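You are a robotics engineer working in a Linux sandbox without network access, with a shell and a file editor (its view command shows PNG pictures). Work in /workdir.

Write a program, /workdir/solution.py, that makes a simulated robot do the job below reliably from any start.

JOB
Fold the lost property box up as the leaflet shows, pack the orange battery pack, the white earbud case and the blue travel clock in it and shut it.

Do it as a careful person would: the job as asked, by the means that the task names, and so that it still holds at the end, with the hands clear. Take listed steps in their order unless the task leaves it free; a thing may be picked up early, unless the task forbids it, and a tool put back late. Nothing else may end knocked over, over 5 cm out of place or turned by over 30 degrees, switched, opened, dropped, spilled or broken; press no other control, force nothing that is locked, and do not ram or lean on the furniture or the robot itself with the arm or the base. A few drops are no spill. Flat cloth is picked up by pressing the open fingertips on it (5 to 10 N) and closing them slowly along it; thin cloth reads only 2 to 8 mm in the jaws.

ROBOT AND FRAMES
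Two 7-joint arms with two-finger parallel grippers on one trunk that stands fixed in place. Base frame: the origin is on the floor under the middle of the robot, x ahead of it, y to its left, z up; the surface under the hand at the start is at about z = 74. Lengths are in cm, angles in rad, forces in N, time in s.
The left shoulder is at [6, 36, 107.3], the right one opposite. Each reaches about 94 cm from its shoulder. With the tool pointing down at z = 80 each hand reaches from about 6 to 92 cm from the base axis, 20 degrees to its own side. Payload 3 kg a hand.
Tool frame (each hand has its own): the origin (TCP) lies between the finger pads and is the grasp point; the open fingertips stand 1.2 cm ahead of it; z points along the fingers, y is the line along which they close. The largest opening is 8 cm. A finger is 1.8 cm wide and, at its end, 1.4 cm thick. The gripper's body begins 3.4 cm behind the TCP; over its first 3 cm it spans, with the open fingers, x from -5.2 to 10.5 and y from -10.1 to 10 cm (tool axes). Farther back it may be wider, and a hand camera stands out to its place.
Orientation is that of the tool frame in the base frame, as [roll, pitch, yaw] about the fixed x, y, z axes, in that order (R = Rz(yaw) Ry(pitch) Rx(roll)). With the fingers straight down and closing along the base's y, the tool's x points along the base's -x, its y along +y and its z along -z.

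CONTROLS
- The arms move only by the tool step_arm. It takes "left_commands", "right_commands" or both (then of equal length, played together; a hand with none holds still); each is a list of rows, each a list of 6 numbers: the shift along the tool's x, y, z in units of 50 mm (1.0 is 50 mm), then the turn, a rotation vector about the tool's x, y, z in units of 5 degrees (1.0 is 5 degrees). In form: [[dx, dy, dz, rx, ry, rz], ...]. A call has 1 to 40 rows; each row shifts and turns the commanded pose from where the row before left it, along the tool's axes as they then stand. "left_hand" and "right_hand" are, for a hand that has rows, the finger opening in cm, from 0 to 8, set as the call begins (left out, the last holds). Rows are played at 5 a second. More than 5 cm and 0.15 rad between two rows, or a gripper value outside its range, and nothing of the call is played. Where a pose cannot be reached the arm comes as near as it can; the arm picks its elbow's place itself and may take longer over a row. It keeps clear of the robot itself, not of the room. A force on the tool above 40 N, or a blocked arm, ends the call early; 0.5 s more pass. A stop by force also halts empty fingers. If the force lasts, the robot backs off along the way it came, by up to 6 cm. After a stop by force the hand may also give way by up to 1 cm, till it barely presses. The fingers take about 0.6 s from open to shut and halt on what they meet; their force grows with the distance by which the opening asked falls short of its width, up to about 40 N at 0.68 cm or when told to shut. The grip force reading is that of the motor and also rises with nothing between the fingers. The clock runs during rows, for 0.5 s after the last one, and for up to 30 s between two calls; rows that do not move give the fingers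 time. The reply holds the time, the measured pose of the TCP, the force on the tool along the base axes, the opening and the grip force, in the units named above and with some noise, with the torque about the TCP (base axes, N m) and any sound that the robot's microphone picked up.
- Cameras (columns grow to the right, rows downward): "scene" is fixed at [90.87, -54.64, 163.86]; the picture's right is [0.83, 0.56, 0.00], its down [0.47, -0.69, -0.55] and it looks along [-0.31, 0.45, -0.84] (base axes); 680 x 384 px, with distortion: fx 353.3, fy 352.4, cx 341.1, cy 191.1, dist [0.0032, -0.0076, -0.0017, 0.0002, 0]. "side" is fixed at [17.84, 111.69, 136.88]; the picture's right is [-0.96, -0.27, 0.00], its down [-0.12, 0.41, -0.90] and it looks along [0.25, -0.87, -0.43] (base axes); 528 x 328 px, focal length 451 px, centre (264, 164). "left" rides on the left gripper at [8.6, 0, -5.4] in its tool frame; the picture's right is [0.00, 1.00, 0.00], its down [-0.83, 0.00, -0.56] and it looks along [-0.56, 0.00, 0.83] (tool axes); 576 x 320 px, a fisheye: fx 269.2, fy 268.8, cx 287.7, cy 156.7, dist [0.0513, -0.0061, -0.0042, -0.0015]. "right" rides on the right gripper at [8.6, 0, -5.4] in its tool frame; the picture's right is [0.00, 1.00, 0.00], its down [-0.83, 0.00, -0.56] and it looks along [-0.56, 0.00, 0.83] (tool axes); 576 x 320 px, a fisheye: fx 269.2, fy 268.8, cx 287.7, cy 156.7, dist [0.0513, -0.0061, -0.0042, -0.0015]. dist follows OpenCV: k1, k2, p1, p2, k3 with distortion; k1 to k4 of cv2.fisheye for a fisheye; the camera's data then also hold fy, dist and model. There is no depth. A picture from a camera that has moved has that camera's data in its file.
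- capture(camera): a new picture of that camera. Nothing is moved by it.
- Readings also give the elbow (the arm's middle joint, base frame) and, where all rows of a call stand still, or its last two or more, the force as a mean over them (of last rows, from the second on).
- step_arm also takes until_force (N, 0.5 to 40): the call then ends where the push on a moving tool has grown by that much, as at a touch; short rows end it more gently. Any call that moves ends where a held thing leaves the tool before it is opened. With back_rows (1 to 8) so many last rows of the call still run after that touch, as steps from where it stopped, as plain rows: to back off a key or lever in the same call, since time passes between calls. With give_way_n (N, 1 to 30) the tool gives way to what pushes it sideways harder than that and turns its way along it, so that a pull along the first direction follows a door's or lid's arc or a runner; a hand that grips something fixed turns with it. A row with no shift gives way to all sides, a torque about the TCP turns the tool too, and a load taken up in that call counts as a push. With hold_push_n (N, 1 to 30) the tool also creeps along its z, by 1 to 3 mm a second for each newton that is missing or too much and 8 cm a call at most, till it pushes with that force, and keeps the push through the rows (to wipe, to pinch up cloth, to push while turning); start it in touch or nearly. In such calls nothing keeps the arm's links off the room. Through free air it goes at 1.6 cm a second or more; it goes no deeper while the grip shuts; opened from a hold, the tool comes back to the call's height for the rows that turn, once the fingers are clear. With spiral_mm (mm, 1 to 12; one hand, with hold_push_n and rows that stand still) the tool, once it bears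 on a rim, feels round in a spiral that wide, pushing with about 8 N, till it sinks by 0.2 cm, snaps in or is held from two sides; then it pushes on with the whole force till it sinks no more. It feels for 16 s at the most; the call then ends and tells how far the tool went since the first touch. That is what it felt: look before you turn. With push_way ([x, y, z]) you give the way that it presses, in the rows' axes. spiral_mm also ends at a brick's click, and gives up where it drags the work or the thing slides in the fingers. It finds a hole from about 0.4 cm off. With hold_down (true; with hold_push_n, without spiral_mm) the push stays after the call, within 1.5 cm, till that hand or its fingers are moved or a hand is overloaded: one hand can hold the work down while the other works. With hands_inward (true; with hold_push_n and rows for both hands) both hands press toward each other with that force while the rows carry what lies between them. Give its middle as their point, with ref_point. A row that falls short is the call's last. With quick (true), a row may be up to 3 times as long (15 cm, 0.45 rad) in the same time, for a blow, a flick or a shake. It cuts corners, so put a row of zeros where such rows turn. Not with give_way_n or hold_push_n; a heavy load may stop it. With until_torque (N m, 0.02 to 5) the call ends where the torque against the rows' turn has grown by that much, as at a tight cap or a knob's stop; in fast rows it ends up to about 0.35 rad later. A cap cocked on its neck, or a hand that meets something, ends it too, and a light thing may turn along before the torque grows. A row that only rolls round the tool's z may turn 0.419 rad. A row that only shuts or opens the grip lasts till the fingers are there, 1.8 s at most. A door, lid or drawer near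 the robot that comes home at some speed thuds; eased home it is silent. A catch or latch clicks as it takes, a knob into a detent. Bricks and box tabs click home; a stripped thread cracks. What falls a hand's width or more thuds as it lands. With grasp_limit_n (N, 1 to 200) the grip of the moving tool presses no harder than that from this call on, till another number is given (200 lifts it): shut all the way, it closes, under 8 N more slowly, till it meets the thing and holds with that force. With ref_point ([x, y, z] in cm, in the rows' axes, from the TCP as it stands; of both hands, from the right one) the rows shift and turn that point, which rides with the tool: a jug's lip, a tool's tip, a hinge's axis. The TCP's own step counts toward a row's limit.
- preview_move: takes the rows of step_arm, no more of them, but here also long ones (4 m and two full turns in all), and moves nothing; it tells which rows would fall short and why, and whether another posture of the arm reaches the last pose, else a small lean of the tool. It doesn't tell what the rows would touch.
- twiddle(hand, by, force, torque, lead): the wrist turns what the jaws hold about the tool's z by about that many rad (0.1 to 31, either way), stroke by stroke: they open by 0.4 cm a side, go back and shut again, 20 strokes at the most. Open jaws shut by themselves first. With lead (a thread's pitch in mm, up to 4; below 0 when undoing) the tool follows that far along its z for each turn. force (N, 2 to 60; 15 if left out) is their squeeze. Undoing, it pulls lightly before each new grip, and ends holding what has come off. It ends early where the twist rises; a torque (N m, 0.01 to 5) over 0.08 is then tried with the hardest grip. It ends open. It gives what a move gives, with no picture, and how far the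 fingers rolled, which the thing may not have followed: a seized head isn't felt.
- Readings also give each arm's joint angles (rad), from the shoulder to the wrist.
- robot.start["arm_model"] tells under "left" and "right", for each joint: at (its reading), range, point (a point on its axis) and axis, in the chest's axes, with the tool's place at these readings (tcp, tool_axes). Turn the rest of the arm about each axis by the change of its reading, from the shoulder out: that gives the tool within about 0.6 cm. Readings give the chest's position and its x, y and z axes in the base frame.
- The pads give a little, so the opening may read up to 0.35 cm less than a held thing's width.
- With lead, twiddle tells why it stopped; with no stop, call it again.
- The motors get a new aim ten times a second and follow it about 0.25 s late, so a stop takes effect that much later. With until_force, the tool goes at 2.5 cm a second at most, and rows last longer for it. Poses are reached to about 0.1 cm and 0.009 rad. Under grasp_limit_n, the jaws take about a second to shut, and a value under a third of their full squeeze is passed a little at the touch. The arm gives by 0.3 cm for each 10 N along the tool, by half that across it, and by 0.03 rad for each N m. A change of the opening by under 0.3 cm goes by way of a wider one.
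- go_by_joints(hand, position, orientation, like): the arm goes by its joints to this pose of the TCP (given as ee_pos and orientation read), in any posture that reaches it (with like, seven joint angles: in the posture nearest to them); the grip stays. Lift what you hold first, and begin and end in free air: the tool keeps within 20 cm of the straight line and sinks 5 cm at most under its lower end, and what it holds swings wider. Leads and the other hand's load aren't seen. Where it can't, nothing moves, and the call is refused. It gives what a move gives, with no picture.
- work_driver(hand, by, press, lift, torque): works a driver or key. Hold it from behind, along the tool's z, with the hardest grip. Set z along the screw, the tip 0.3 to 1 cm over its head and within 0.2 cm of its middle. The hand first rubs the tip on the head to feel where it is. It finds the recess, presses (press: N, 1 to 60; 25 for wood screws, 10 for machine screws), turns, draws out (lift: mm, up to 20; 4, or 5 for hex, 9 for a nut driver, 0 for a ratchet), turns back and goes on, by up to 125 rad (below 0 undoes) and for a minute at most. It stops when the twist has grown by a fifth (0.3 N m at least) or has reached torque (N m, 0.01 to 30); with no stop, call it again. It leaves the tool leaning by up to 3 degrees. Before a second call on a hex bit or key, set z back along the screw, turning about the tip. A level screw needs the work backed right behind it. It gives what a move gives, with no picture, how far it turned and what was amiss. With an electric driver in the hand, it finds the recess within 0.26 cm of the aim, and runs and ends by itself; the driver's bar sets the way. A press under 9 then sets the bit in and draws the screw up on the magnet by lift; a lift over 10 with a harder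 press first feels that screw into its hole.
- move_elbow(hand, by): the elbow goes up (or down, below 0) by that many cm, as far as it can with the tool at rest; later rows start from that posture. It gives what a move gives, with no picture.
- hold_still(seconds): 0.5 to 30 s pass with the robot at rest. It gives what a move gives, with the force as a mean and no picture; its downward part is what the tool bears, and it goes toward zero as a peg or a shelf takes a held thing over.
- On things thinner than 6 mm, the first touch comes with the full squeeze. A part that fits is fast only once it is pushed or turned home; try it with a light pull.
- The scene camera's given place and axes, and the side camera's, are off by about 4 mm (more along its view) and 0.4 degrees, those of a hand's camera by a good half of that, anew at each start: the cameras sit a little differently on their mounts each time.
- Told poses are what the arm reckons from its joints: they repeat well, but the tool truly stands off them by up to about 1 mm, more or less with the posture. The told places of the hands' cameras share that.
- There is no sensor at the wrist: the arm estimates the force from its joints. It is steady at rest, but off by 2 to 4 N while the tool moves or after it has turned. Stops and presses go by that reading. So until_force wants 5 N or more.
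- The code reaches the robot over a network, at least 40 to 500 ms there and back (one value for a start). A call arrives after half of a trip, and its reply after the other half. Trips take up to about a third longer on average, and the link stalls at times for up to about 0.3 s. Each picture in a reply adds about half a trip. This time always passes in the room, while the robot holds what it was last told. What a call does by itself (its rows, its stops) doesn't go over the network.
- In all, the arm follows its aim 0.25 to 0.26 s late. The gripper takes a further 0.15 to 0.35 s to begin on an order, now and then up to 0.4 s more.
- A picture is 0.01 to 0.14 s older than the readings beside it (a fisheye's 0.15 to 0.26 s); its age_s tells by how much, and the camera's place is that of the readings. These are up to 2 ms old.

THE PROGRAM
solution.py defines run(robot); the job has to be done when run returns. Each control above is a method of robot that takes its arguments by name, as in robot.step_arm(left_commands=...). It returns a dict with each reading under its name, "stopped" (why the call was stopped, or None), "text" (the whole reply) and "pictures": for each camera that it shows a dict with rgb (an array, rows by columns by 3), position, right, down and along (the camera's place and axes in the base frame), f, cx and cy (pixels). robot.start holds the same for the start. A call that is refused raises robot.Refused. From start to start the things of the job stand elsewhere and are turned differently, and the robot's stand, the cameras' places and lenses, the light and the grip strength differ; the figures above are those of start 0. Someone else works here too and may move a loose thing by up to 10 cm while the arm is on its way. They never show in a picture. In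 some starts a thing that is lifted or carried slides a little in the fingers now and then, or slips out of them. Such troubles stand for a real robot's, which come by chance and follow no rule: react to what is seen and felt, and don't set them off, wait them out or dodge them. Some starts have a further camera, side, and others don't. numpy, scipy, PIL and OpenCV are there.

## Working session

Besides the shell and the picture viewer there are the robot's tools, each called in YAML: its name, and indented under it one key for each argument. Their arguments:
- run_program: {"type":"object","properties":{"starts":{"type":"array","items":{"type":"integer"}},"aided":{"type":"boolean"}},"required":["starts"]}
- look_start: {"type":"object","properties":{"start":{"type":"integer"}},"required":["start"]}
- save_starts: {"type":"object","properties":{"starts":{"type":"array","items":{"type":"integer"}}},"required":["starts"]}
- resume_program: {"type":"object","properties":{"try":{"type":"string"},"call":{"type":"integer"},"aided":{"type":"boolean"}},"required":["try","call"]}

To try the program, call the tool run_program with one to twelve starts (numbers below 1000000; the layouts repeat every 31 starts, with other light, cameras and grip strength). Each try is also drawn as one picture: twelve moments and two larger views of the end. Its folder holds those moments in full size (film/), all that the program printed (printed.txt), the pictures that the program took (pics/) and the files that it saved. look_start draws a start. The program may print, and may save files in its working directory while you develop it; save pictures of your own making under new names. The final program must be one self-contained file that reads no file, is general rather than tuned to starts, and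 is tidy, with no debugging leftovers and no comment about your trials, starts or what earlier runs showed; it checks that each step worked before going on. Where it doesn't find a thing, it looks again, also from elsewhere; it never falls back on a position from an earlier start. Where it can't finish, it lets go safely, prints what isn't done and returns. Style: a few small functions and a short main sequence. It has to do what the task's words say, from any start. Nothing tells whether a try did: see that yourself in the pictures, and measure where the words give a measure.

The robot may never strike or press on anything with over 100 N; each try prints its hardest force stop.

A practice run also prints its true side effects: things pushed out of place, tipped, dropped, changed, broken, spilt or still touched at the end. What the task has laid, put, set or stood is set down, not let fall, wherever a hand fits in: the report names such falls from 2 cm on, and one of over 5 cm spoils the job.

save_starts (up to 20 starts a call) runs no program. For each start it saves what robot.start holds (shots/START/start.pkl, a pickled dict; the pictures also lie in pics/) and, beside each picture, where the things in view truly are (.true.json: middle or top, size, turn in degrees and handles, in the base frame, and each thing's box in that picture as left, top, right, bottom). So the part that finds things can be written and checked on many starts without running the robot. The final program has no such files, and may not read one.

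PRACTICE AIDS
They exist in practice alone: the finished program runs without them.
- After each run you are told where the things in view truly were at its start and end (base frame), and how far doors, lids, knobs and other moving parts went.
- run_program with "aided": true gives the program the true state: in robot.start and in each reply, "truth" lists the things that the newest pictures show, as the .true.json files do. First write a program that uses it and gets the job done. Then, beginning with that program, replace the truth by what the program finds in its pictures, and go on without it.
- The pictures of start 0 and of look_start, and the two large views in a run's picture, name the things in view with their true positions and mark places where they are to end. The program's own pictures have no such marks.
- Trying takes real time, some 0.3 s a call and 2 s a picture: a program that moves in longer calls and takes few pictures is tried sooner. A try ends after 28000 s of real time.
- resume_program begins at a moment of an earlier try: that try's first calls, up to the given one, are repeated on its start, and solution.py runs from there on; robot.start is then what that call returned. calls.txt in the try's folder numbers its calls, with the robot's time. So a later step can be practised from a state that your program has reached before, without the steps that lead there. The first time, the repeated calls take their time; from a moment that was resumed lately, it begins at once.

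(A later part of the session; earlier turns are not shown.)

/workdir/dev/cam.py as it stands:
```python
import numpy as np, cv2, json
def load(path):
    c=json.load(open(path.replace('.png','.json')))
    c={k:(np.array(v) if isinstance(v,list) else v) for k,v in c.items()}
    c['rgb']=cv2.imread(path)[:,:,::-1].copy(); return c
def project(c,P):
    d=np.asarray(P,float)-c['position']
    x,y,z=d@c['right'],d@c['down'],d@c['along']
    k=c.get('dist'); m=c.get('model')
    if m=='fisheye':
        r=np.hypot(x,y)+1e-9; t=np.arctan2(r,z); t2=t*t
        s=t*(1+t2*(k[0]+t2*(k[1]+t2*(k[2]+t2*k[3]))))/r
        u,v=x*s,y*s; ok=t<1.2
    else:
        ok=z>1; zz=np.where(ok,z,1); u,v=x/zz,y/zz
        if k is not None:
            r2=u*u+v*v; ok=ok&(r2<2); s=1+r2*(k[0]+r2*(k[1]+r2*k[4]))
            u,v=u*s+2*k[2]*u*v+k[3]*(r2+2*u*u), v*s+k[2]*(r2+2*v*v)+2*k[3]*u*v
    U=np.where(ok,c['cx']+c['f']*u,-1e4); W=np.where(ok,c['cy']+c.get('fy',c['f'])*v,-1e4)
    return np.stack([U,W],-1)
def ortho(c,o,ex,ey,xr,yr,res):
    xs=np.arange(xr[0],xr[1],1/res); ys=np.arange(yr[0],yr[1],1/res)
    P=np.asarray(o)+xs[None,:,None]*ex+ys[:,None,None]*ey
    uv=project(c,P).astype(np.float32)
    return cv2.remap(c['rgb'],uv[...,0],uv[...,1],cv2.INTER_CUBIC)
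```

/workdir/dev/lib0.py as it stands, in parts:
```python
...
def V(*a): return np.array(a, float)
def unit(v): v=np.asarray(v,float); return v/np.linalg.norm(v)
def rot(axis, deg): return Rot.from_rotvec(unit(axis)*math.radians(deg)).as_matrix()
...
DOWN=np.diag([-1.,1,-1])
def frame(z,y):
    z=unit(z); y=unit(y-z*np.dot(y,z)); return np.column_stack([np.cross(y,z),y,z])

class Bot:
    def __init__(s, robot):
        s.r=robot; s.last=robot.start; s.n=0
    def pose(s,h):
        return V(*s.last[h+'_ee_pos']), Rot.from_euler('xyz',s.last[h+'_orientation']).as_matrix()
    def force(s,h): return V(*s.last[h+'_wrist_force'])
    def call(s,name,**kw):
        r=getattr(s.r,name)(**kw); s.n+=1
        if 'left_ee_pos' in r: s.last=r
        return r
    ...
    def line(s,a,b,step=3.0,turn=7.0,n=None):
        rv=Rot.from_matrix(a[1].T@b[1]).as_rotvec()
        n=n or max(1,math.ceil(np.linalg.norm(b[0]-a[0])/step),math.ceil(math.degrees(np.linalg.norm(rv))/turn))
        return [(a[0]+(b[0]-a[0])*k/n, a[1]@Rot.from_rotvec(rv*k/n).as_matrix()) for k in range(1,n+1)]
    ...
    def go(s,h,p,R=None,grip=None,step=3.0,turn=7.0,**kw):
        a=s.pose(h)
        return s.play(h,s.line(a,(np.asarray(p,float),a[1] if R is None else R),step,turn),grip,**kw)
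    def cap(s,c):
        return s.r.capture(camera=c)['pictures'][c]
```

View /workdir/tmp/a.png

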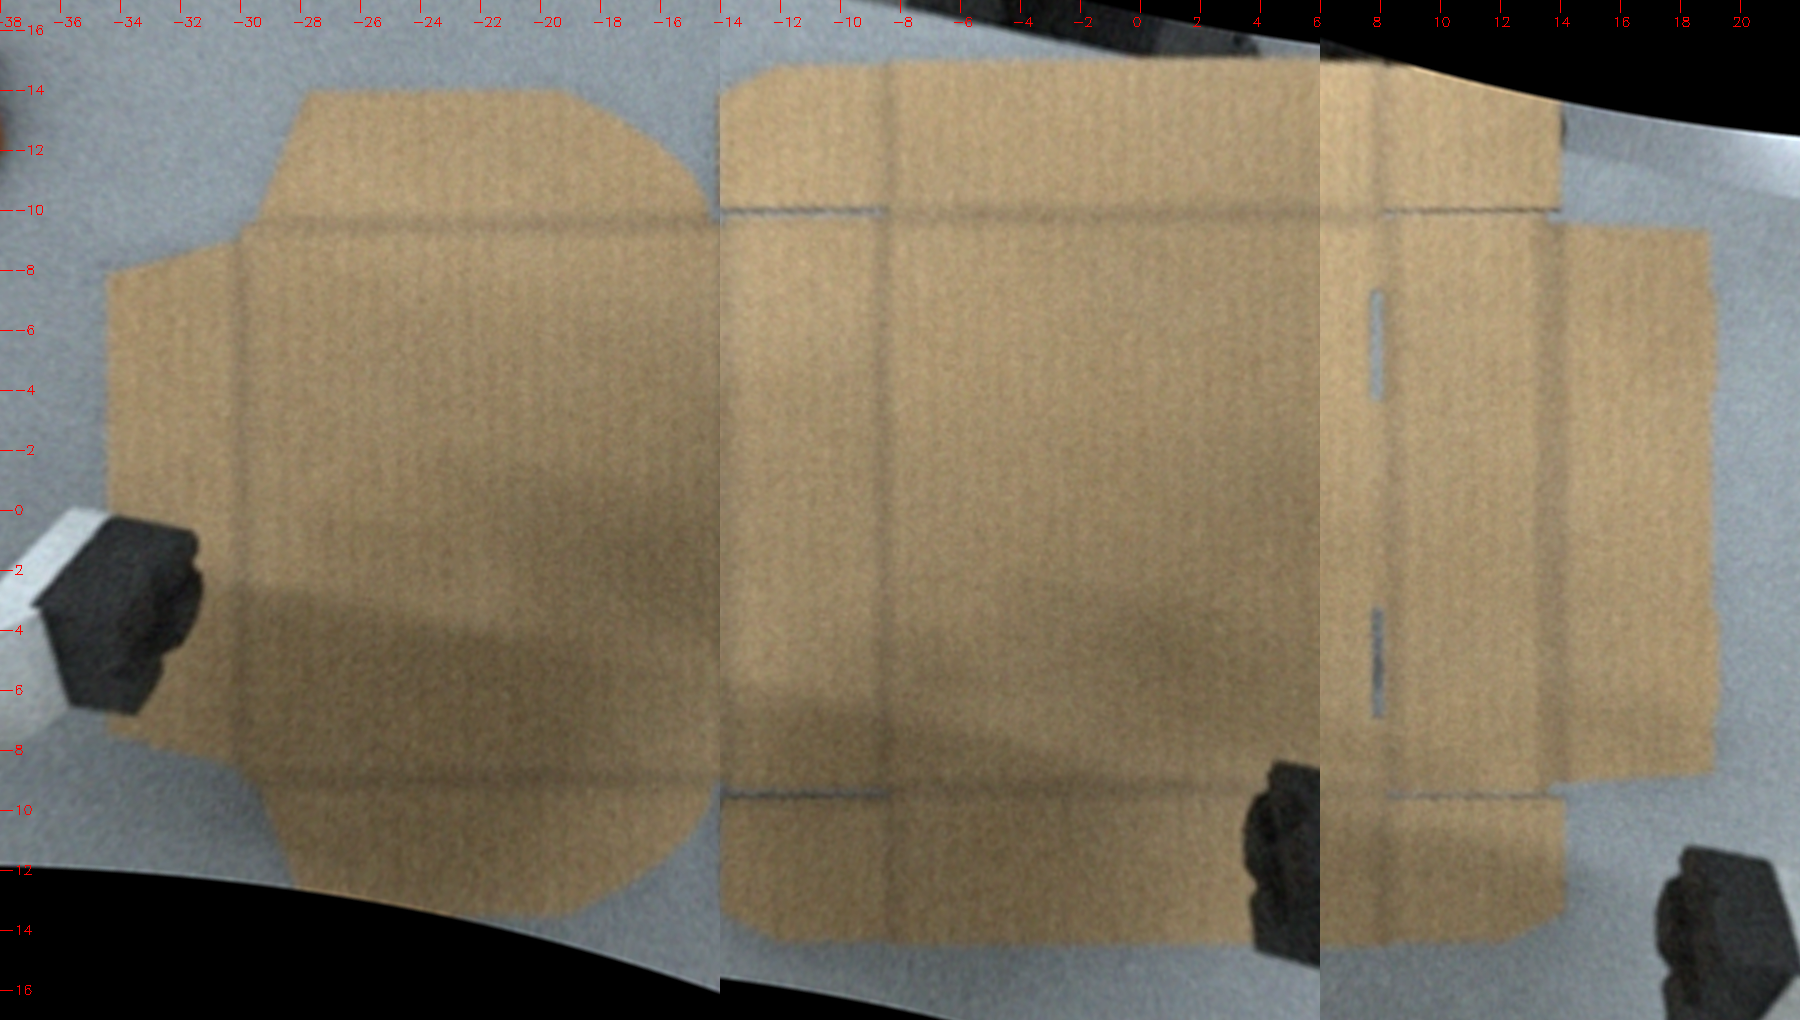

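```bash
cd /workdir; cat > dev/e1.py <<'EOF'
def run(robot):
    b=Bot(robot)
    b.go('right',[45,-45,103])
    R=rot(Y,-12)@DOWN
    for (x,y,z) in ((60,3,106),(72,4,104),(71,-6,104),(70,-16,104),(68,14,97),(67,4,97),(66,-6,97),(65,-16,97)):
        p=V(x,y,z)-R@V(8.6,0,-5.4)
        r=b.go('left',p,R); print(r['stopped'],r['left_ee_pos'],p)
        b.cap('left')
EOF
cat dev/lib0.py dev/e1.py > solution.py
```

```text
(no output)
```

run_program:
  starts: [0]

```text
start 0: the program ran to its end; ended at 17 s after 17 calls; force stops 0; side effects: none; picture: runs/004_start0/film.png
truly, at the start (base frame, cm): lost property box middle [49.7, 7.9, 74.1], turned -168.0 degrees; orange battery pack middle [46.3, -35.9, 75.0], turned 118.0 degrees; lost property box inside top [49.7, 7.7, 74.2], turned -168.0 degrees; white earbud case middle [62.0, -49.9, 75.1], turned -145.0 degrees; blue travel clock middle [64.1, 34.8, 74.9], turned 67.0 degrees; lost property box front wall middle [47.4, 18.7, 74.1], turned to -0.0 degrees (shut 90.0, open 0.0); lost property box wall top middle [46.8, 21.5, 74.1], turned to -0.0 degrees (shut 90.0, open 0.0); lost property box inner wall middle [46.2, 24.2, 74.1], turned to -0.0 degrees (shut 90.0, open 0.0); lost property box left front ear middle [59.3, 21.3, 74.1], turned to -0.0 degrees (shut 90.0, open 0.0); lost property box right front ear middle [35.5, 16.2, 74.1], turned to -0.0 degrees (shut 90.0, open 0.0); lost property box left side middle [61.6, 10.4, 74.1], turned to 0.0 degrees (shut 90.0, open 0.0); lost property box right side middle [37.8, 5.3, 74.1], turned to 0.0 degrees (shut 90.0, open 0.0); lost property box lid flap middle [56.4, -23.5, 74.1], turned to 0.0 degrees (shut 90.0,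 open 0.0); lost property box back wall middle [52.0, -3.0, 74.1], turned to -0.0 degrees (shut 90.0, open 0.0); lost property box left back ear middle [63.9, -0.3, 74.1], turned to 0.0 degrees (shut 90.0, open 0.0); lost property box right back ear middle [40.1, -5.5, 74.1], turned to 0.0 degrees (shut 90.0, open 0.0)
truly, at the end (base frame, cm): lost property box middle [49.7, 7.9, 74.1], turned -168.0 degrees; orange battery pack middle [46.3, -35.9, 75.0], turned 118.0 degrees; lost property box inside top [49.7, 7.7, 74.2], turned -168.0 degrees; white earbud case middle [62.0, -49.9, 75.1], turned -145.0 degrees; blue travel clock middle [64.1, 34.8, 74.9], turned 67.0 degrees; box leaflet middle [83.6, -1.4, 87.3], turned -96.0 degrees; lost property box left lid wing middle [65.4, -11.4, 74.1], turned to 0.0 degrees (shut 90.0, open 0.0); lost property box left back ear middle [63.9, -0.3, 74.1], turned to 0.0 degrees (shut 90.0, open 0.0); lost property box lid middle [54.3, -13.4, 74.1], turned to 0.0 degrees (shut 90.0, open 0.0); lost property box lid flap middle [56.4, -23.5, 74.1], turned to 0.0 degrees (shut 90.0, open 0.0); lost property box back wall middle [52.0, -3.0, 74.1], turned to -0.0 degrees (shut 90.0, open 0.0); lost property box left side middle [61.6, 10.4, 74.1], turned to 0.0 degrees (shut 90.0, open 0.0); lost property box right lid wing middle [43.3, -16.2, 74.1], turned to 0.0 degrees (shut 90.0, open 0.0); pen pot middle [92.0, -42.0, 78.9], turned -90.0 degrees; lost property box right back ear middle [40.1, -5.5, 74.1], turned to 0.0 degrees (shut 90.0, open 0.0); lost property box left front ear middle [59.3, 21.3, 74.1], turned to -0.0 degrees (shut 90.0, open 0.0)
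truly, parts that move: lost property box front wall turns from 90 (shut) to 0 (open) degrees: -0 at the start, -0 to -0 on the way, -0 at the end; lost property box wall top turns from 90 (shut) to 0 (open) degrees: -0 at the start, -0 to -0 on the way, -0 at the end; lost property box inner wall turns from 90 (shut) to 0 (open) degrees: -0 at the start, -0 to -0 on the way, -0 at the end; lost property box left front ear turns from 90 (shut) to 0 (open) degrees: -0 at the start, -0 to -0 on the way, -0 at the end; lost property box right front ear turns from 90 (shut) to 0 (open) degrees: -0 at the start, -0 to -0 on the way, -0 at the end; lost property box left side turns from 90 (shut) to 0 (open) degrees: 0 at the start, 0 to 0 on the way, 0 at the end; lost property box right side turns from 90 (shut) to 0 (open) degrees: 0 at the start, 0 to 0 on the way, 0 at the end; lost property box lid flap turns from 90 (shut) to 0 (open) degrees: 0 at the start, 0 to 0 on the way, 0 at the end
None [69.52, 2.99, 102.56] [ 69.5347925   3.        102.5060435]
None [81.52, 3.94, 100.51] [ 81.5347925   4.        100.5060435]
None [80.9, -0.99, 100.51] [ 80.5347925  -6.        100.5060435]
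None [80.77, -1.27, 100.5] [ 79.5347925 -16.        100.5060435]
None [77.58, 14.01, 93.6] [77.5347925 14.        93.5060435]
None [76.53, 4.16, 93.38] [76.5347925  4.        93.5060435]
None [75.57, -6.14, 93.6] [75.5347925 -6.        93.5060435]
None [74.9, -12.04, 93.51] [ 74.5347925 -16.         93.5060435]
```

```bash
cd /workdir; cat > tmp/m.py <<'EOF'
import sys,glob; sys.path.insert(0,'dev')
from cam import *
fs=sorted(glob.glob('runs/004_start0/pics/*left.png'))[1:]
ims=[cv2.imread(f)[::-1,::-1] for f in fs]
sel=[ims[i][70:320,120:460] for i in (1,2,4,5,6,7)]
sel=[cv2.resize(s,None,fx=1.9,fy=1.9,interpolation=cv2.INTER_CUBIC) for s in sel]
cv2.imwrite('tmp/a.png',np.clip(np.vstack([np.hstack(sel[:3]),np.hstack(sel[3:])])*1.5,0,255).astype(np.uint8))
EOF
python3 tmp/m.py
```

```text
(no output)
```

View /workdir/tmp/a.png

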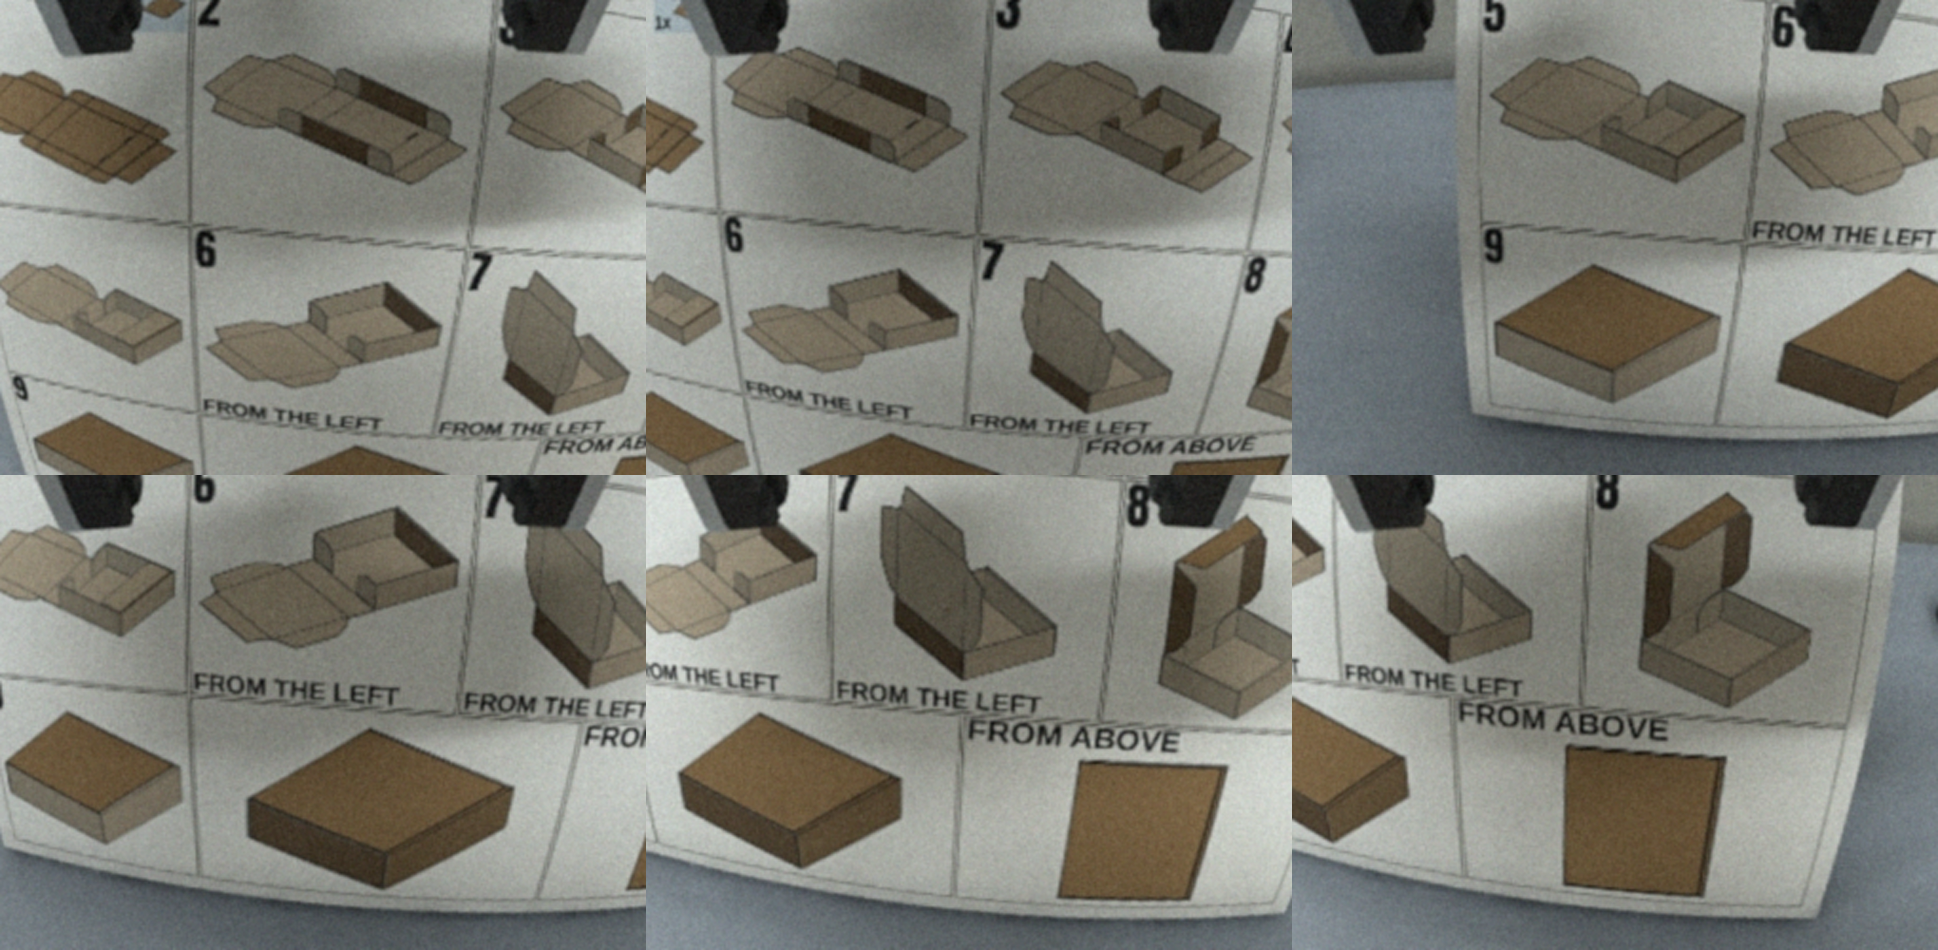

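```bash
cd /workdir
cat >> dev/lib0.py <<'EOF'

class Box:
    def __init__(s,o,ev):
        s.o=V(o[0],o[1],74.0); s.v=unit(V(ev[0],ev[1],0)); s.u=np.cross(s.v,Z); s.M=np.column_stack([s.u,s.v,Z])
    def P(s,u,v,h): return s.o+s.M@V(u,v,h)
    def D(s,u,v,h): return s.M@V(u,v,h)
    def inv(s,p): return s.M.T@(np.asarray(p)-s.o)
def true_box(truth):
    t={x['name']:x for x in truth}
    b=t['lost property box']; a=math.radians(b['yaw'])
    return Box(b['centre'],V(math.sin(a),-math.cos(a),0))
SHORT={'left side':'S+','right side':'S-','left front ear':'Ef+','right front ear':'Ef-','left back ear':'Eb+','right back ear':'Eb-','front wall':'FW','wall top':'WT','inner wall':'IW','back wall':'BW','lid':'LID','lid flap':'FL','left lid wing':'W+','right lid wing':'W-'}
def angles(r):
    out=[]
    for x in r.get('truth') or []:
        if 'now' in x and abs(x['now'])>0.5: out.append(f"{SHORT[x['name'][18:]]}={x['now']:.0f}")
        if x['name']=='lost property box': out.append(f"box={x['centre']},{x['yaw']},t{x.get('tilt')}")
    return ' '.join(out)
def show(b,B,h,tag=''):
    r=b.last
    print(f"[{b.n}] {tag} {h[0]} p={B.inv(b.pose(h)[0]).round(2)} F={(B.M.T@b.force(h)).round(1)} w={r[h+'_gripper_width']} g={r[h+'_grasp_force']} {angles(r)} {r['stopped'] or ''}", *[l for l in r['text'].split('\n') if 'sound' in l or 'heard' in l or 'short' in l])
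EOF
cat > dev/e1.py <<'EOF'
def run(robot):
    b=Bot(robot); B=true_box(robot.start['truth'])
    b.go('right',[45,-45,103])
    R=frame(-Z,-B.u)  # camera toward ... 
    print(R)
    b.go('left',B.P(11.2,0,8),R,grip=8); show(b,B,'left')
    b.go('left',B.P(11.2,0,2),R); show(b,B,'left')
    r=b.go('left',B.P(11.2,0,0.5),R,step=0.15,until_force=6); show(b,B,'left'); print(r['text'])
    b.call('hold_still',seconds=0.5); show(b,B,'left')
    b.cap('left')
    r=b.call('step_arm',left_commands=[[0]*6]*3); show(b,B,'left')
    p=b.pose('left')[0]
    b.go('left',p-Z*0.1,R); show(b,B,'left')
    r=b.call('step_arm',left_commands=[[0]*6]*8,left_hand=6.0,grasp_limit_n=5); show(b,B,'left')
    b.cap('left')
    p=b.pose('left')[0]; w=b.last['left_gripper_width']
    piv=p+R[:,2]*1.2-B.u*w/2
    for a in (5,10,20,30,45):
        Q=rot(B.v,-a)
        b.go('left',piv+Q@(p-piv),Q@R,turn=2); 
        b.last=b.r.capture(camera='scene') if False else b.last
        show(b,B,'left',a)
        r=b.r.capture(camera='side'); print(angles(r), list(r))
EOF
cat dev/lib0.py dev/e1.py > solution.py
```

```text
(no output)
```

run_program:
  starts: [0]
  aided: true

```text
start 0: the program ran to its end; ended at 27 s after 20 calls; force stops 1, the hardest at 42 N; side effects: parcel is still touched; picture: runs/005_start0/film.png
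truly, at the start (base frame, cm): lost property box middle [49.7, 7.9, 74.1], turned -168.0 degrees; orange battery pack middle [46.3, -35.9, 75.0], turned 118.0 degrees; lost property box inside top [49.7, 7.7, 74.2], turned -168.0 degrees; white earbud case middle [62.0, -49.9, 75.1], turned -145.0 degrees; blue travel clock middle [64.1, 34.8, 74.9], turned 67.0 degrees; lost property box front wall middle [47.4, 18.7, 74.1], turned to -0.0 degrees (shut 90.0, open 0.0); lost property box wall top middle [46.8, 21.5, 74.1], turned to -0.0 degrees (shut 90.0, open 0.0); lost property box inner wall middle [46.2, 24.2, 74.1], turned to -0.0 degrees (shut 90.0, open 0.0); lost property box left front ear middle [59.3, 21.3, 74.1], turned to -0.0 degrees (shut 90.0, open 0.0); lost property box right front ear middle [35.5, 16.2, 74.1], turned to -0.0 degrees (shut 90.0, open 0.0); lost property box left side middle [61.6, 10.4, 74.1], turned to 0.0 degrees (shut 90.0, open 0.0); lost property box right side middle [37.8, 5.3, 74.1], turned to 0.0 degrees (shut 90.0, open 0.0); lost property box lid flap middle [56.4, -23.5, 74.1], turned to 0.0 degrees (shut 90.0, open 0.0); lost property box back wall middle [52.0, -3.0, 74.1], turned to -0.0 degrees (shut 90.0, open 0.0); lost property box left back ear middle [63.9, -0.3, 74.1], turned to 0.0 degrees (shut 90.0, open 0.0); lost property box right back ear middle [40.1, -5.5, 74.1], turned to 0.0 degrees (shut 90.0, open 0.0)
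truly, at the end (base frame, cm): lost property box middle [49.1, 7.7, 74.1], turned -167.0 degrees; orange battery pack middle [46.3, -35.9, 75.0], turned 118.0 degrees; lost property box inside top [49.2, 7.6, 74.2], turned -167.0 degrees; white earbud case middle [62.0, -49.9, 75.1], turned -145.0 degrees; blue travel clock middle [64.1, 34.8, 74.9], turned 67.0 degrees; lost property box left side middle [61.0, 10.4, 74.1], turned to 0.9 degrees (shut 90.0, open 0.0); lost property box left back ear middle [63.4, -0.4, 74.2], turned to 0.4 degrees (shut 90.0, open 0.0); lost property box left front ear middle [58.6, 21.3, 74.1], turned to 0.1 degrees (shut 90.0, open 0.0); lost property box front wall middle [46.7, 18.5, 74.1], turned to 0.0 degrees (shut 90.0, open 0.0); lost property box back wall middle [51.5, -3.1, 74.1], turned to 0.0 degrees (shut 90.0, open 0.0); lost property box wall top middle [46.1, 21.3, 74.1], turned to -0.0 degrees (shut 90.0, open 0.0); lost property box inner wall middle [45.5, 24.0, 74.1], turned to -0.0 degrees (shut 90.0, open 0.0); lost property box left lid wing middle [65.0, -11.4, 74.1], turned to 0.0 degrees (shut 90.0, open 0.0); lost property box right side middle [37.2, 5.1, 74.1], turned to 0.2 degrees (shut 90.0, open 0.0); lost property box lid middle [53.9, -13.5, 74.1], turned to -0.0 degrees (shut 90.0, open 0.0); lost property box right back ear middle [39.6, -5.7, 74.1], turned to 0.3 degrees (shut 90.0, open 0.0)
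truly, parts that move: lost property box front wall turns from 90 (shut) to 0 (open) degrees: -0 at the start, -0 to 0.1 on the way, 0 at the end; lost property box wall top turns from 90 (shut) to 0 (open) degrees: -0 at the start, -0 to -0 on the way, -0 at the end; lost property box inner wall turns from 90 (shut) to 0 (open) degrees: -0 at the start, -0 to -0 on the way, -0 at the end; lost property box left front ear turns from 90 (shut) to 0 (open) degrees: -0 at the start, -0 to 0.2 on the way, 0.1 at the end; lost property box right front ear turns from 90 (shut) to 0 (open) degrees: -0 at the start, -0 to -0 on the way, -0 at the end; lost property box left side turns from 90 (shut) to 0 (open) degrees: 0 at the start, 0 to 0.9 on the way, 0.9 at the end; lost property box right side turns from 90 (shut) to 0 (open) degrees: 0 at the start, 0 to 0.2 on the way, 0.2 at the end; lost property box lid flap turns from 90 (shut) to 0 (open) degrees: 0 at the start, 0 to 0 on the way, 0 at the end
rist_torque: [0.07, 0.23, -0.12]
left_gripper_width: 8.01
left_grasp_force: 0.1
left_joint angles: [0.836, 0.749, -0.379, 1.943, 0.504, 0.543, 1.888]
left_elbow: [26.5, 17.89, 125.21]
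right_ee_pos: [44.98, -45.0, 103.03]
right_orientation: [3.141, 0.0, -3.141]
right_wrist_force: [-0.5, -0.1, 0.3]
right_wrist_torque: [-0.17, -0.03, 0.1]
right_gripper_width: 8.01
right_grasp_force: 0.1
right_joint angles: [-0.117, -0.403, -0.11, 2.599, -0.052, 0.942, -0.185]
right_elbow: [1.08, -36.29, 139.59]
left joints allow a turn about the tool's z of: [6.283, -0.524]
chest position: [0.0, -0.0, 107.29]
chest axes: [[1.0, 0.0, 0.0], [0.0, 1.0, 0.0], [0.0, 0.0, 1.0]]
stopped in row 7 (left hand): the force on the tool changed by as much as was asked; the commanded pose now lies on the row's line, as far along as the tool got
[5]  l p=[11.27 -0.    1.44] F=[ 0.7 -0.9  0.8] w=8.01 g=0.1 box=[49.7, 7.8, 74.1],-168.0,t0 
[6]  l p=[ 1.126e+01 -1.000e-02  1.440e+00] F=[ 0.7 -0.6  0.9] w=8.01 g=0.0 box=[49.7, 7.8, 74.1],-168.0,t0 
[7]  l p=[ 1.126e+01 -1.000e-02  1.430e+00] F=[ 0.5 -0.4  2.6] w=8.01 g=0.0 box=[49.7, 7.8, 74.1],-168.0,t0 
[8]  l p=[11.22  0.04  1.4 ] F=[ 1.  -1.1  1.5] w=6.06 g=0.8 box=[49.2, 7.7, 74.1],-167.0,t0 S+=1 
[9] 5 l p=[11.11  0.05  1.73] F=[-0.7 -0.8  4. ] w=6.06 g=0.1 box=[49.2, 7.7, 74.1],-167.0,t0 S+=1 
box=[49.2, 7.7, 74.1],-167.0,t0 S+=1 ['stopped', 'text', 'taken', 'truth', 'pictures']
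[10] 10 l p=[10.94  0.02  2.07] F=[-0.7 -0.1  6.3] w=6.03 g=0.0 box=[49.2, 7.7, 74.1],-167.0,t0 S+=1 
box=[49.2, 7.7, 74.1],-167.0,t0 S+=1 ['stopped', 'text', 'taken', 'truth', 'pictures']
[11] 20 l p=[10.59  0.02  2.68] F=[-3.   2.2 13.2] w=6.03 g=0.0 box=[49.2, 7.7, 74.1],-167.0,t0 S+=1 
box=[49.2, 7.7, 74.1],-167.0,t0 S+=1 ['stopped', 'text', 'taken', 'truth', 'pictures']
[12] 30 l p=[10.1   0.04  3.21] F=[-7.6  4.2 25.4] w=5.97 g=0.1 box=[49.2, 7.7, 74.1],-167.0,t0 S+=1 
box=[49.2, 7.7, 74.1],-167.0,t0 S+=1 ['stopped', 'text', 'taken', 'truth', 'pictures']
STOPPED stopped in row 6 (left hand): the force on the tool passed its limit at 42 N (the readings are from after the stop); the commanded pose is now the measured one
[13] 45 l p=[9.68 0.1  3.77] F=[-1.   2.7  5.1] w=6.21 g=0.0 box=[49.0, 7.7, 74.1],-167.0,t0 S+=1 stopped in row 6 (left hand): the force on the tool passed its limit at 42 N (the readings are from after the stop); the commanded pose is now the measured one
box=[49.0, 7.7, 74.1],-167.0,t0 S+=1 ['stopped', 'text', 'taken', 'truth', 'pictures']
```

```bash
cd /workdir
cat > tmp/m.py <<'EOF'
import sys,glob; sys.path.insert(0,'dev')
from cam import *
outs=[]
res=2.6
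for s in range(31):
    ims=[]
    c=load(f'shots/{s}/pics/000_scene.png')
    im=ortho(c,[0,0,74],np.array([0,-1,0]),np.array([-1,0,0]),(-70,70),(-115,-25),res)[:,:,::-1].copy()
    for x in range(30,115,10):
        y=int((115-x)*res); cv2.line(im,(0,y),(6,y),(0,0,255),1); cv2.circle(im,(int(70*res),y),1,(0,0,255),-1)
        if x%20==0: cv2.putText(im,str(x),(8,y+4),0,.35,(0,255,255),1)
    cv2.putText(im,str(s),(300,20),0,.7,(0,255,0),2)
    outs.append(im)
outs=outs[1:]
cv2.imwrite('tmp/a.png',np.vstack([np.hstack(outs[i*5:i*5+5]) for i in range(6)]))
EOF
python3 tmp/m.py; pip list 2>/dev/null | head -40
```

```text
(no output)
```

View /workdir/tmp/a.png

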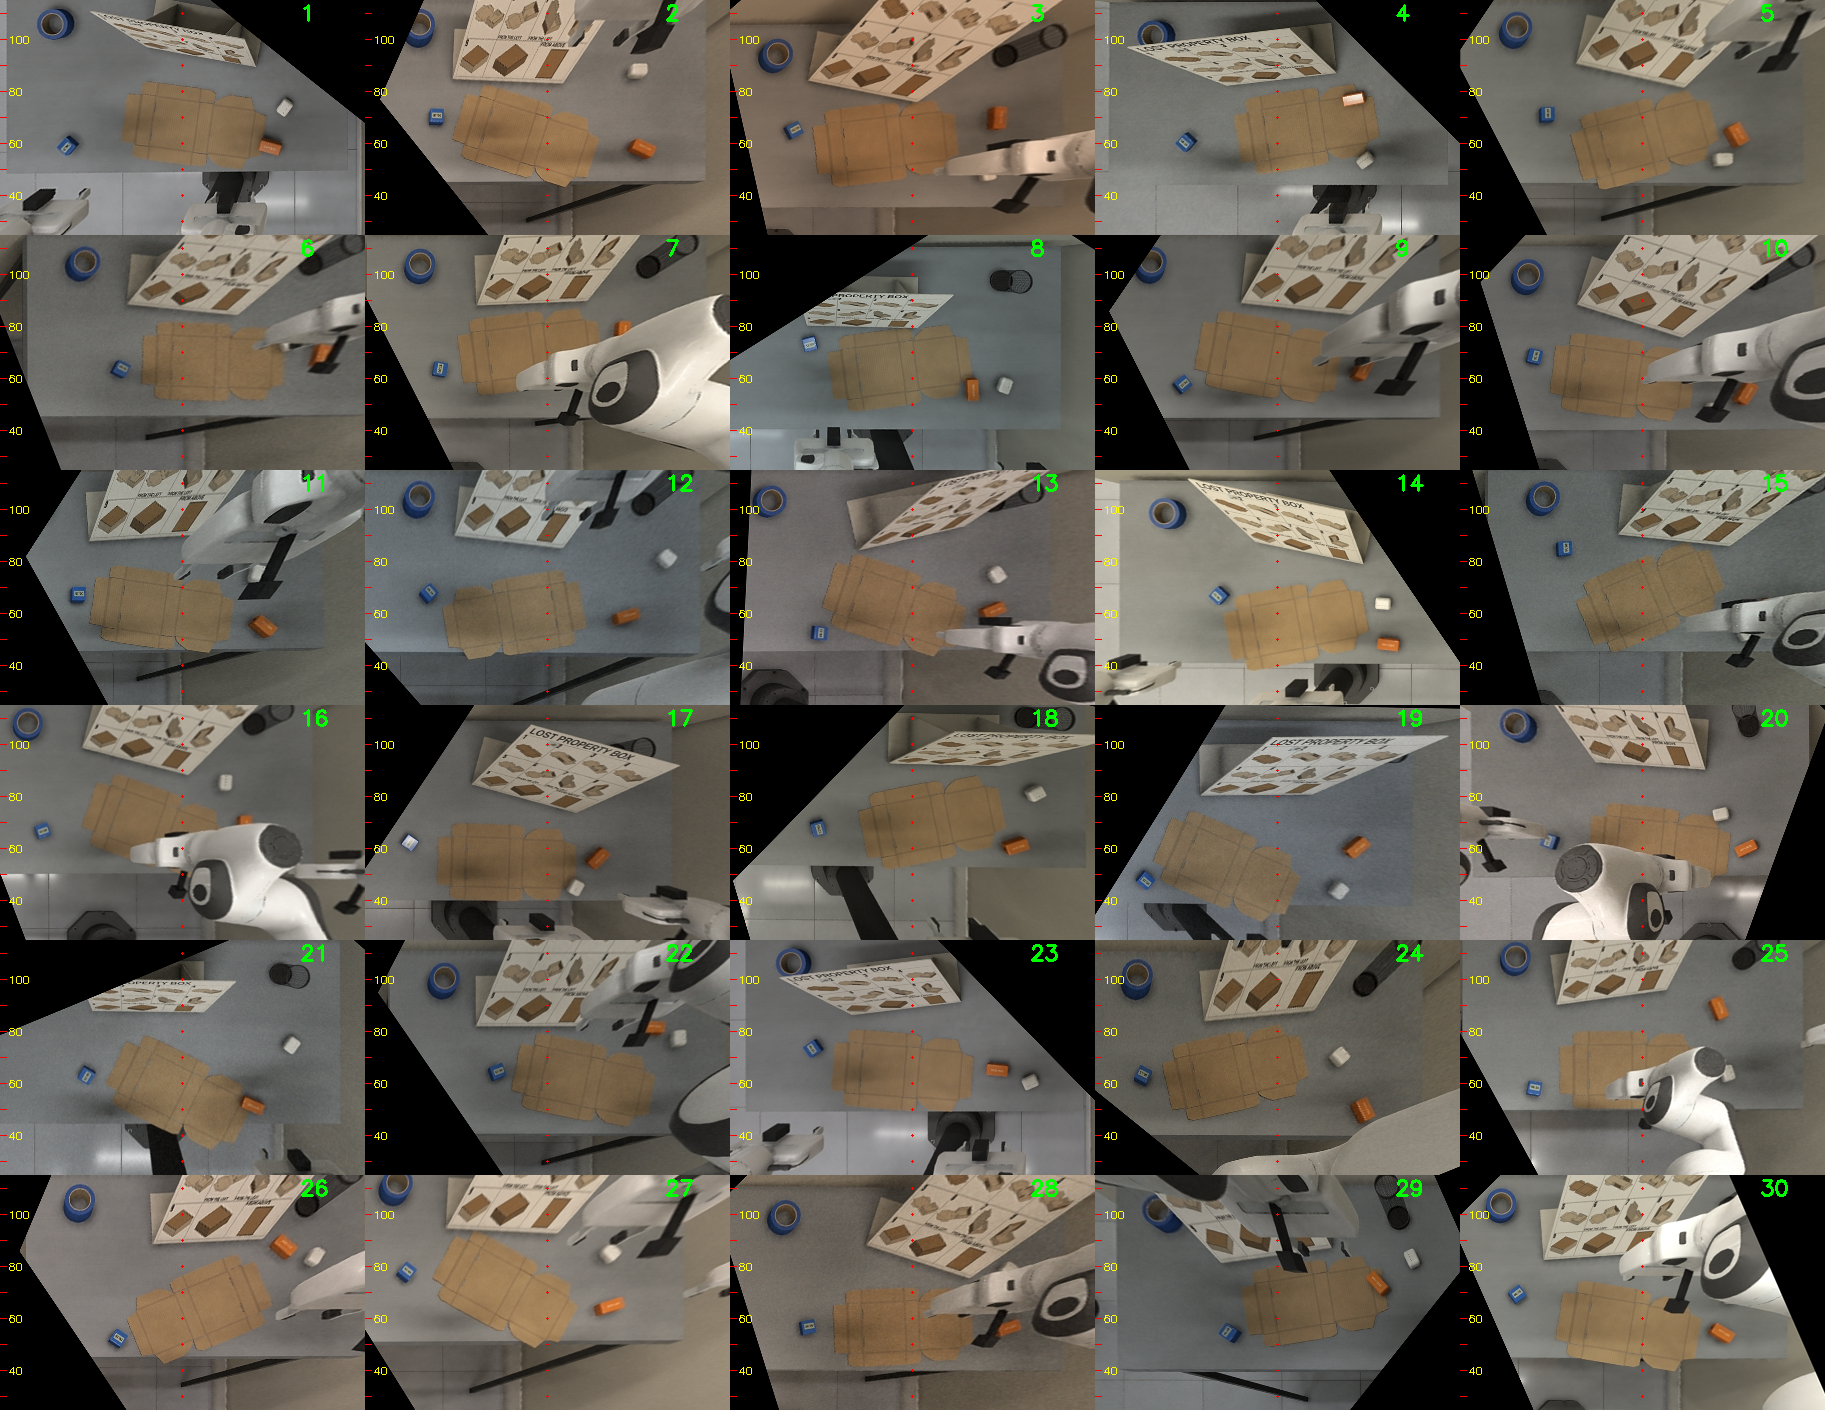

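```bash
cd /workdir
python3 - <<'EOF'
s=open('dev/lib0.py').read()
a=s.index('class Bot'); e=s.index('class Box')
new='''np.set_printoptions(suppress=True,linewidth=200)
HANDS=('left','right')
def line(a,b,step=3.0,turn=7.0,n=None):
    rv=Rot.from_matrix(a[1].T@b[1]).as_rotvec()
    n=n or max(1,math.ceil(np.linalg.norm(b[0]-a[0])/step),math.ceil(math.degrees(np.linalg.norm(rv))/turn))
    return [(a[0]+(b[0]-a[0])*k/n, a[1]@Rot.from_rotvec(rv*k/n).as_matrix()) for k in range(1,n+1)]
def to_rows(start,path):
    p,R=start; out=[]
    for q,S in path:
        out.append([float(v) for v in np.r_[R.T@(q-p)/5, Rot.from_matrix(R.T@S).as_rotvec()/math.radians(5)]])
        p,R=q,S
    return out
class Bot:
    def __init__(s, robot):
        s.r=robot; s.last=robot.start; s.n=0; s.truth=robot.start.get('truth')
        if 'left_ee_pos' not in s.last: s.call('hold_still',seconds=0.5)
        s.cmd={h:s.pose(h) for h in HANDS}
    def pose(s,h):
        return V(*s.last[h+'_ee_pos']), Rot.from_euler('xyz',s.last[h+'_orientation']).as_matrix()
    def force(s,h): return V(*s.last[h+'_wrist_force'])
    def call(s,name,**kw):
        r=getattr(s.r,name)(**kw); s.n+=1
        if 'left_ee_pos' in r: s.last=r
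        if 'truth' in r: s.truth=r['truth']
        return r
    def play(s,paths,grip=None,**kw):
        n=max(len(p) for p in paths.values())
        paths={h:p+[p[-1]]*(n-len(p)) for h,p in paths.items()}
        for i in range(0,n,40):
            a={h+'_commands':to_rows(s.cmd[h],p[i:i+40]) for h,p in paths.items()}
            if grip is not None:
                for h in paths: a[h+'_hand']=grip[h] if isinstance(grip,dict) else grip
            r=s.call('step_arm',**a,**kw)
            extra=[l for l in r['text'].split('\\n') if l and not l.startswith(('time','left_','right_','chest','left joints allow','right joints allow'))]
            extra=[l for l in extra if 'as much as was asked' not in l]
            if extra: print(f'  !![{s.n}]',' | '.join(extra)[:330])
            bad=r['stopped'] or 'stopped' in r['text'] or 'hold_push_n' in kw or 'give_way_n' in kw
            for h,p in paths.items():
                s.cmd[h]=p[i:i+40][-1]
                if bad or np.linalg.norm(s.cmd[h][0]-s.pose(h)[0])>1.3: 
                    if not bad: print('  !! short',h,(s.cmd[h][0]-s.pose(h)[0]).round(1))
                    s.cmd[h]=s.pose(h)
            if bad: break
        return r
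    def way(s,h,*poses,step=3.0,turn=7.0):
        a=s.cmd[h]; out=[]
        for q in poses:
            if not isinstance(q,tuple): q=(np.asarray(q,float),a[1])
            out+=line(a,q,step,turn); a=q
        return out
    def go(s,h,*poses,grip=None,step=3.0,turn=7.0,**kw):
        return s.play({h:s.way(h,*poses,step=step,turn=turn)},grip,**kw)
    def grip(s,h,w,n=4,**kw): return s.play({h:[s.cmd[h]]*n},w,**kw)
    def cap(s,c):
        return s.call('capture',camera=c)['pictures'][c]

'''
s=s[:a]+new+s[e:]
a=s.index('def show')
s=s[:a]+'''def show(b,B,h,tag=''):
    r=b.last
    print(f"[{b.n}] {tag} {h[0]} p={B.inv(b.pose(h)[0]).round(2)} F={(B.M.T@b.force(h)).round(1)} w={r[h+'_gripper_width']} {angles({'truth':b.truth})}")
def tip_pose(point,R,local):
    return (np.asarray(point)-R@np.asarray(local,float),R)
'''
open('dev/lib0.py','w').write(s)
EOF
cat > dev/e1.py <<'EOF'
def run(robot):
    b=Bot(robot); B=true_box(robot.start['truth'])
    Rh=rot(B.u,12)@frame(-Z,B.v)
    Rl=rot(B.u,-12)@frame(-Z,B.u)
    b.play({'right':b.way('right',(B.P(0,-7,8),Rh)),'left':b.way('left',(B.P(15,8,12),Rl))},grip={'right':0,'left':6})
    b.go('right',tip_pose(B.P(0,-6,1),Rh,(0,0,1.2)))
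    b.go('right',tip_pose(B.P(0,-6,-0.5),Rh,(0,0,1.2)),step=0.2,until_force=6); show(b,B,'right','touch')
    b.go('right',b.cmd['right'][0]-Z*0.4); b.call('hold_still',seconds=0.5); show(b,B,'right','hold')
    Rl=rot(B.v,3)@Rl
    pad=(0,3.0,1.2)
    b.go('left',tip_pose(B.P(15.5,5,1.2),Rl,pad)); show(b,B,'left')
    b.go('left',tip_pose(B.P(15.5,5,-0.5),Rl,pad),step=0.2,until_force=6); show(b,B,'left','touch')
    h0=B.inv(b.cmd['left'][0]+Rl@V(*pad))[2]; print(h0)
    for u in (15.0,14.8,14.7,14.6):
        b.go('left',tip_pose(B.P(u,5,h0-0.05),Rl,pad),step=0.2); b.call('hold_still',seconds=0.5); show(b,B,'left',u)
    b.cap('left'); b.cap('side')
    for a in (5,10,20,30,45,60,75):
        r=5.0; t=math.radians(a)
        b.go('left',tip_pose(B.P(9.6+r*math.cos(t),5,h0+r*math.sin(t)*0.8),Rl,pad),step=0.3); b.call('hold_still',seconds=0.5); show(b,B,'left',a)
    b.cap('left'); b.cap('side')
    b.go('left',b.cmd['left'][0]+B.D(3,0,1));b.go('left',b.cmd['left'][0]+B.D(0,0,8)); show(b,B,'left','off')
    b.call('hold_still',seconds=5); show(b,B,'left','off')
EOF
cat dev/lib0.py dev/e1.py > solution.py
```

```text
(no output)
```

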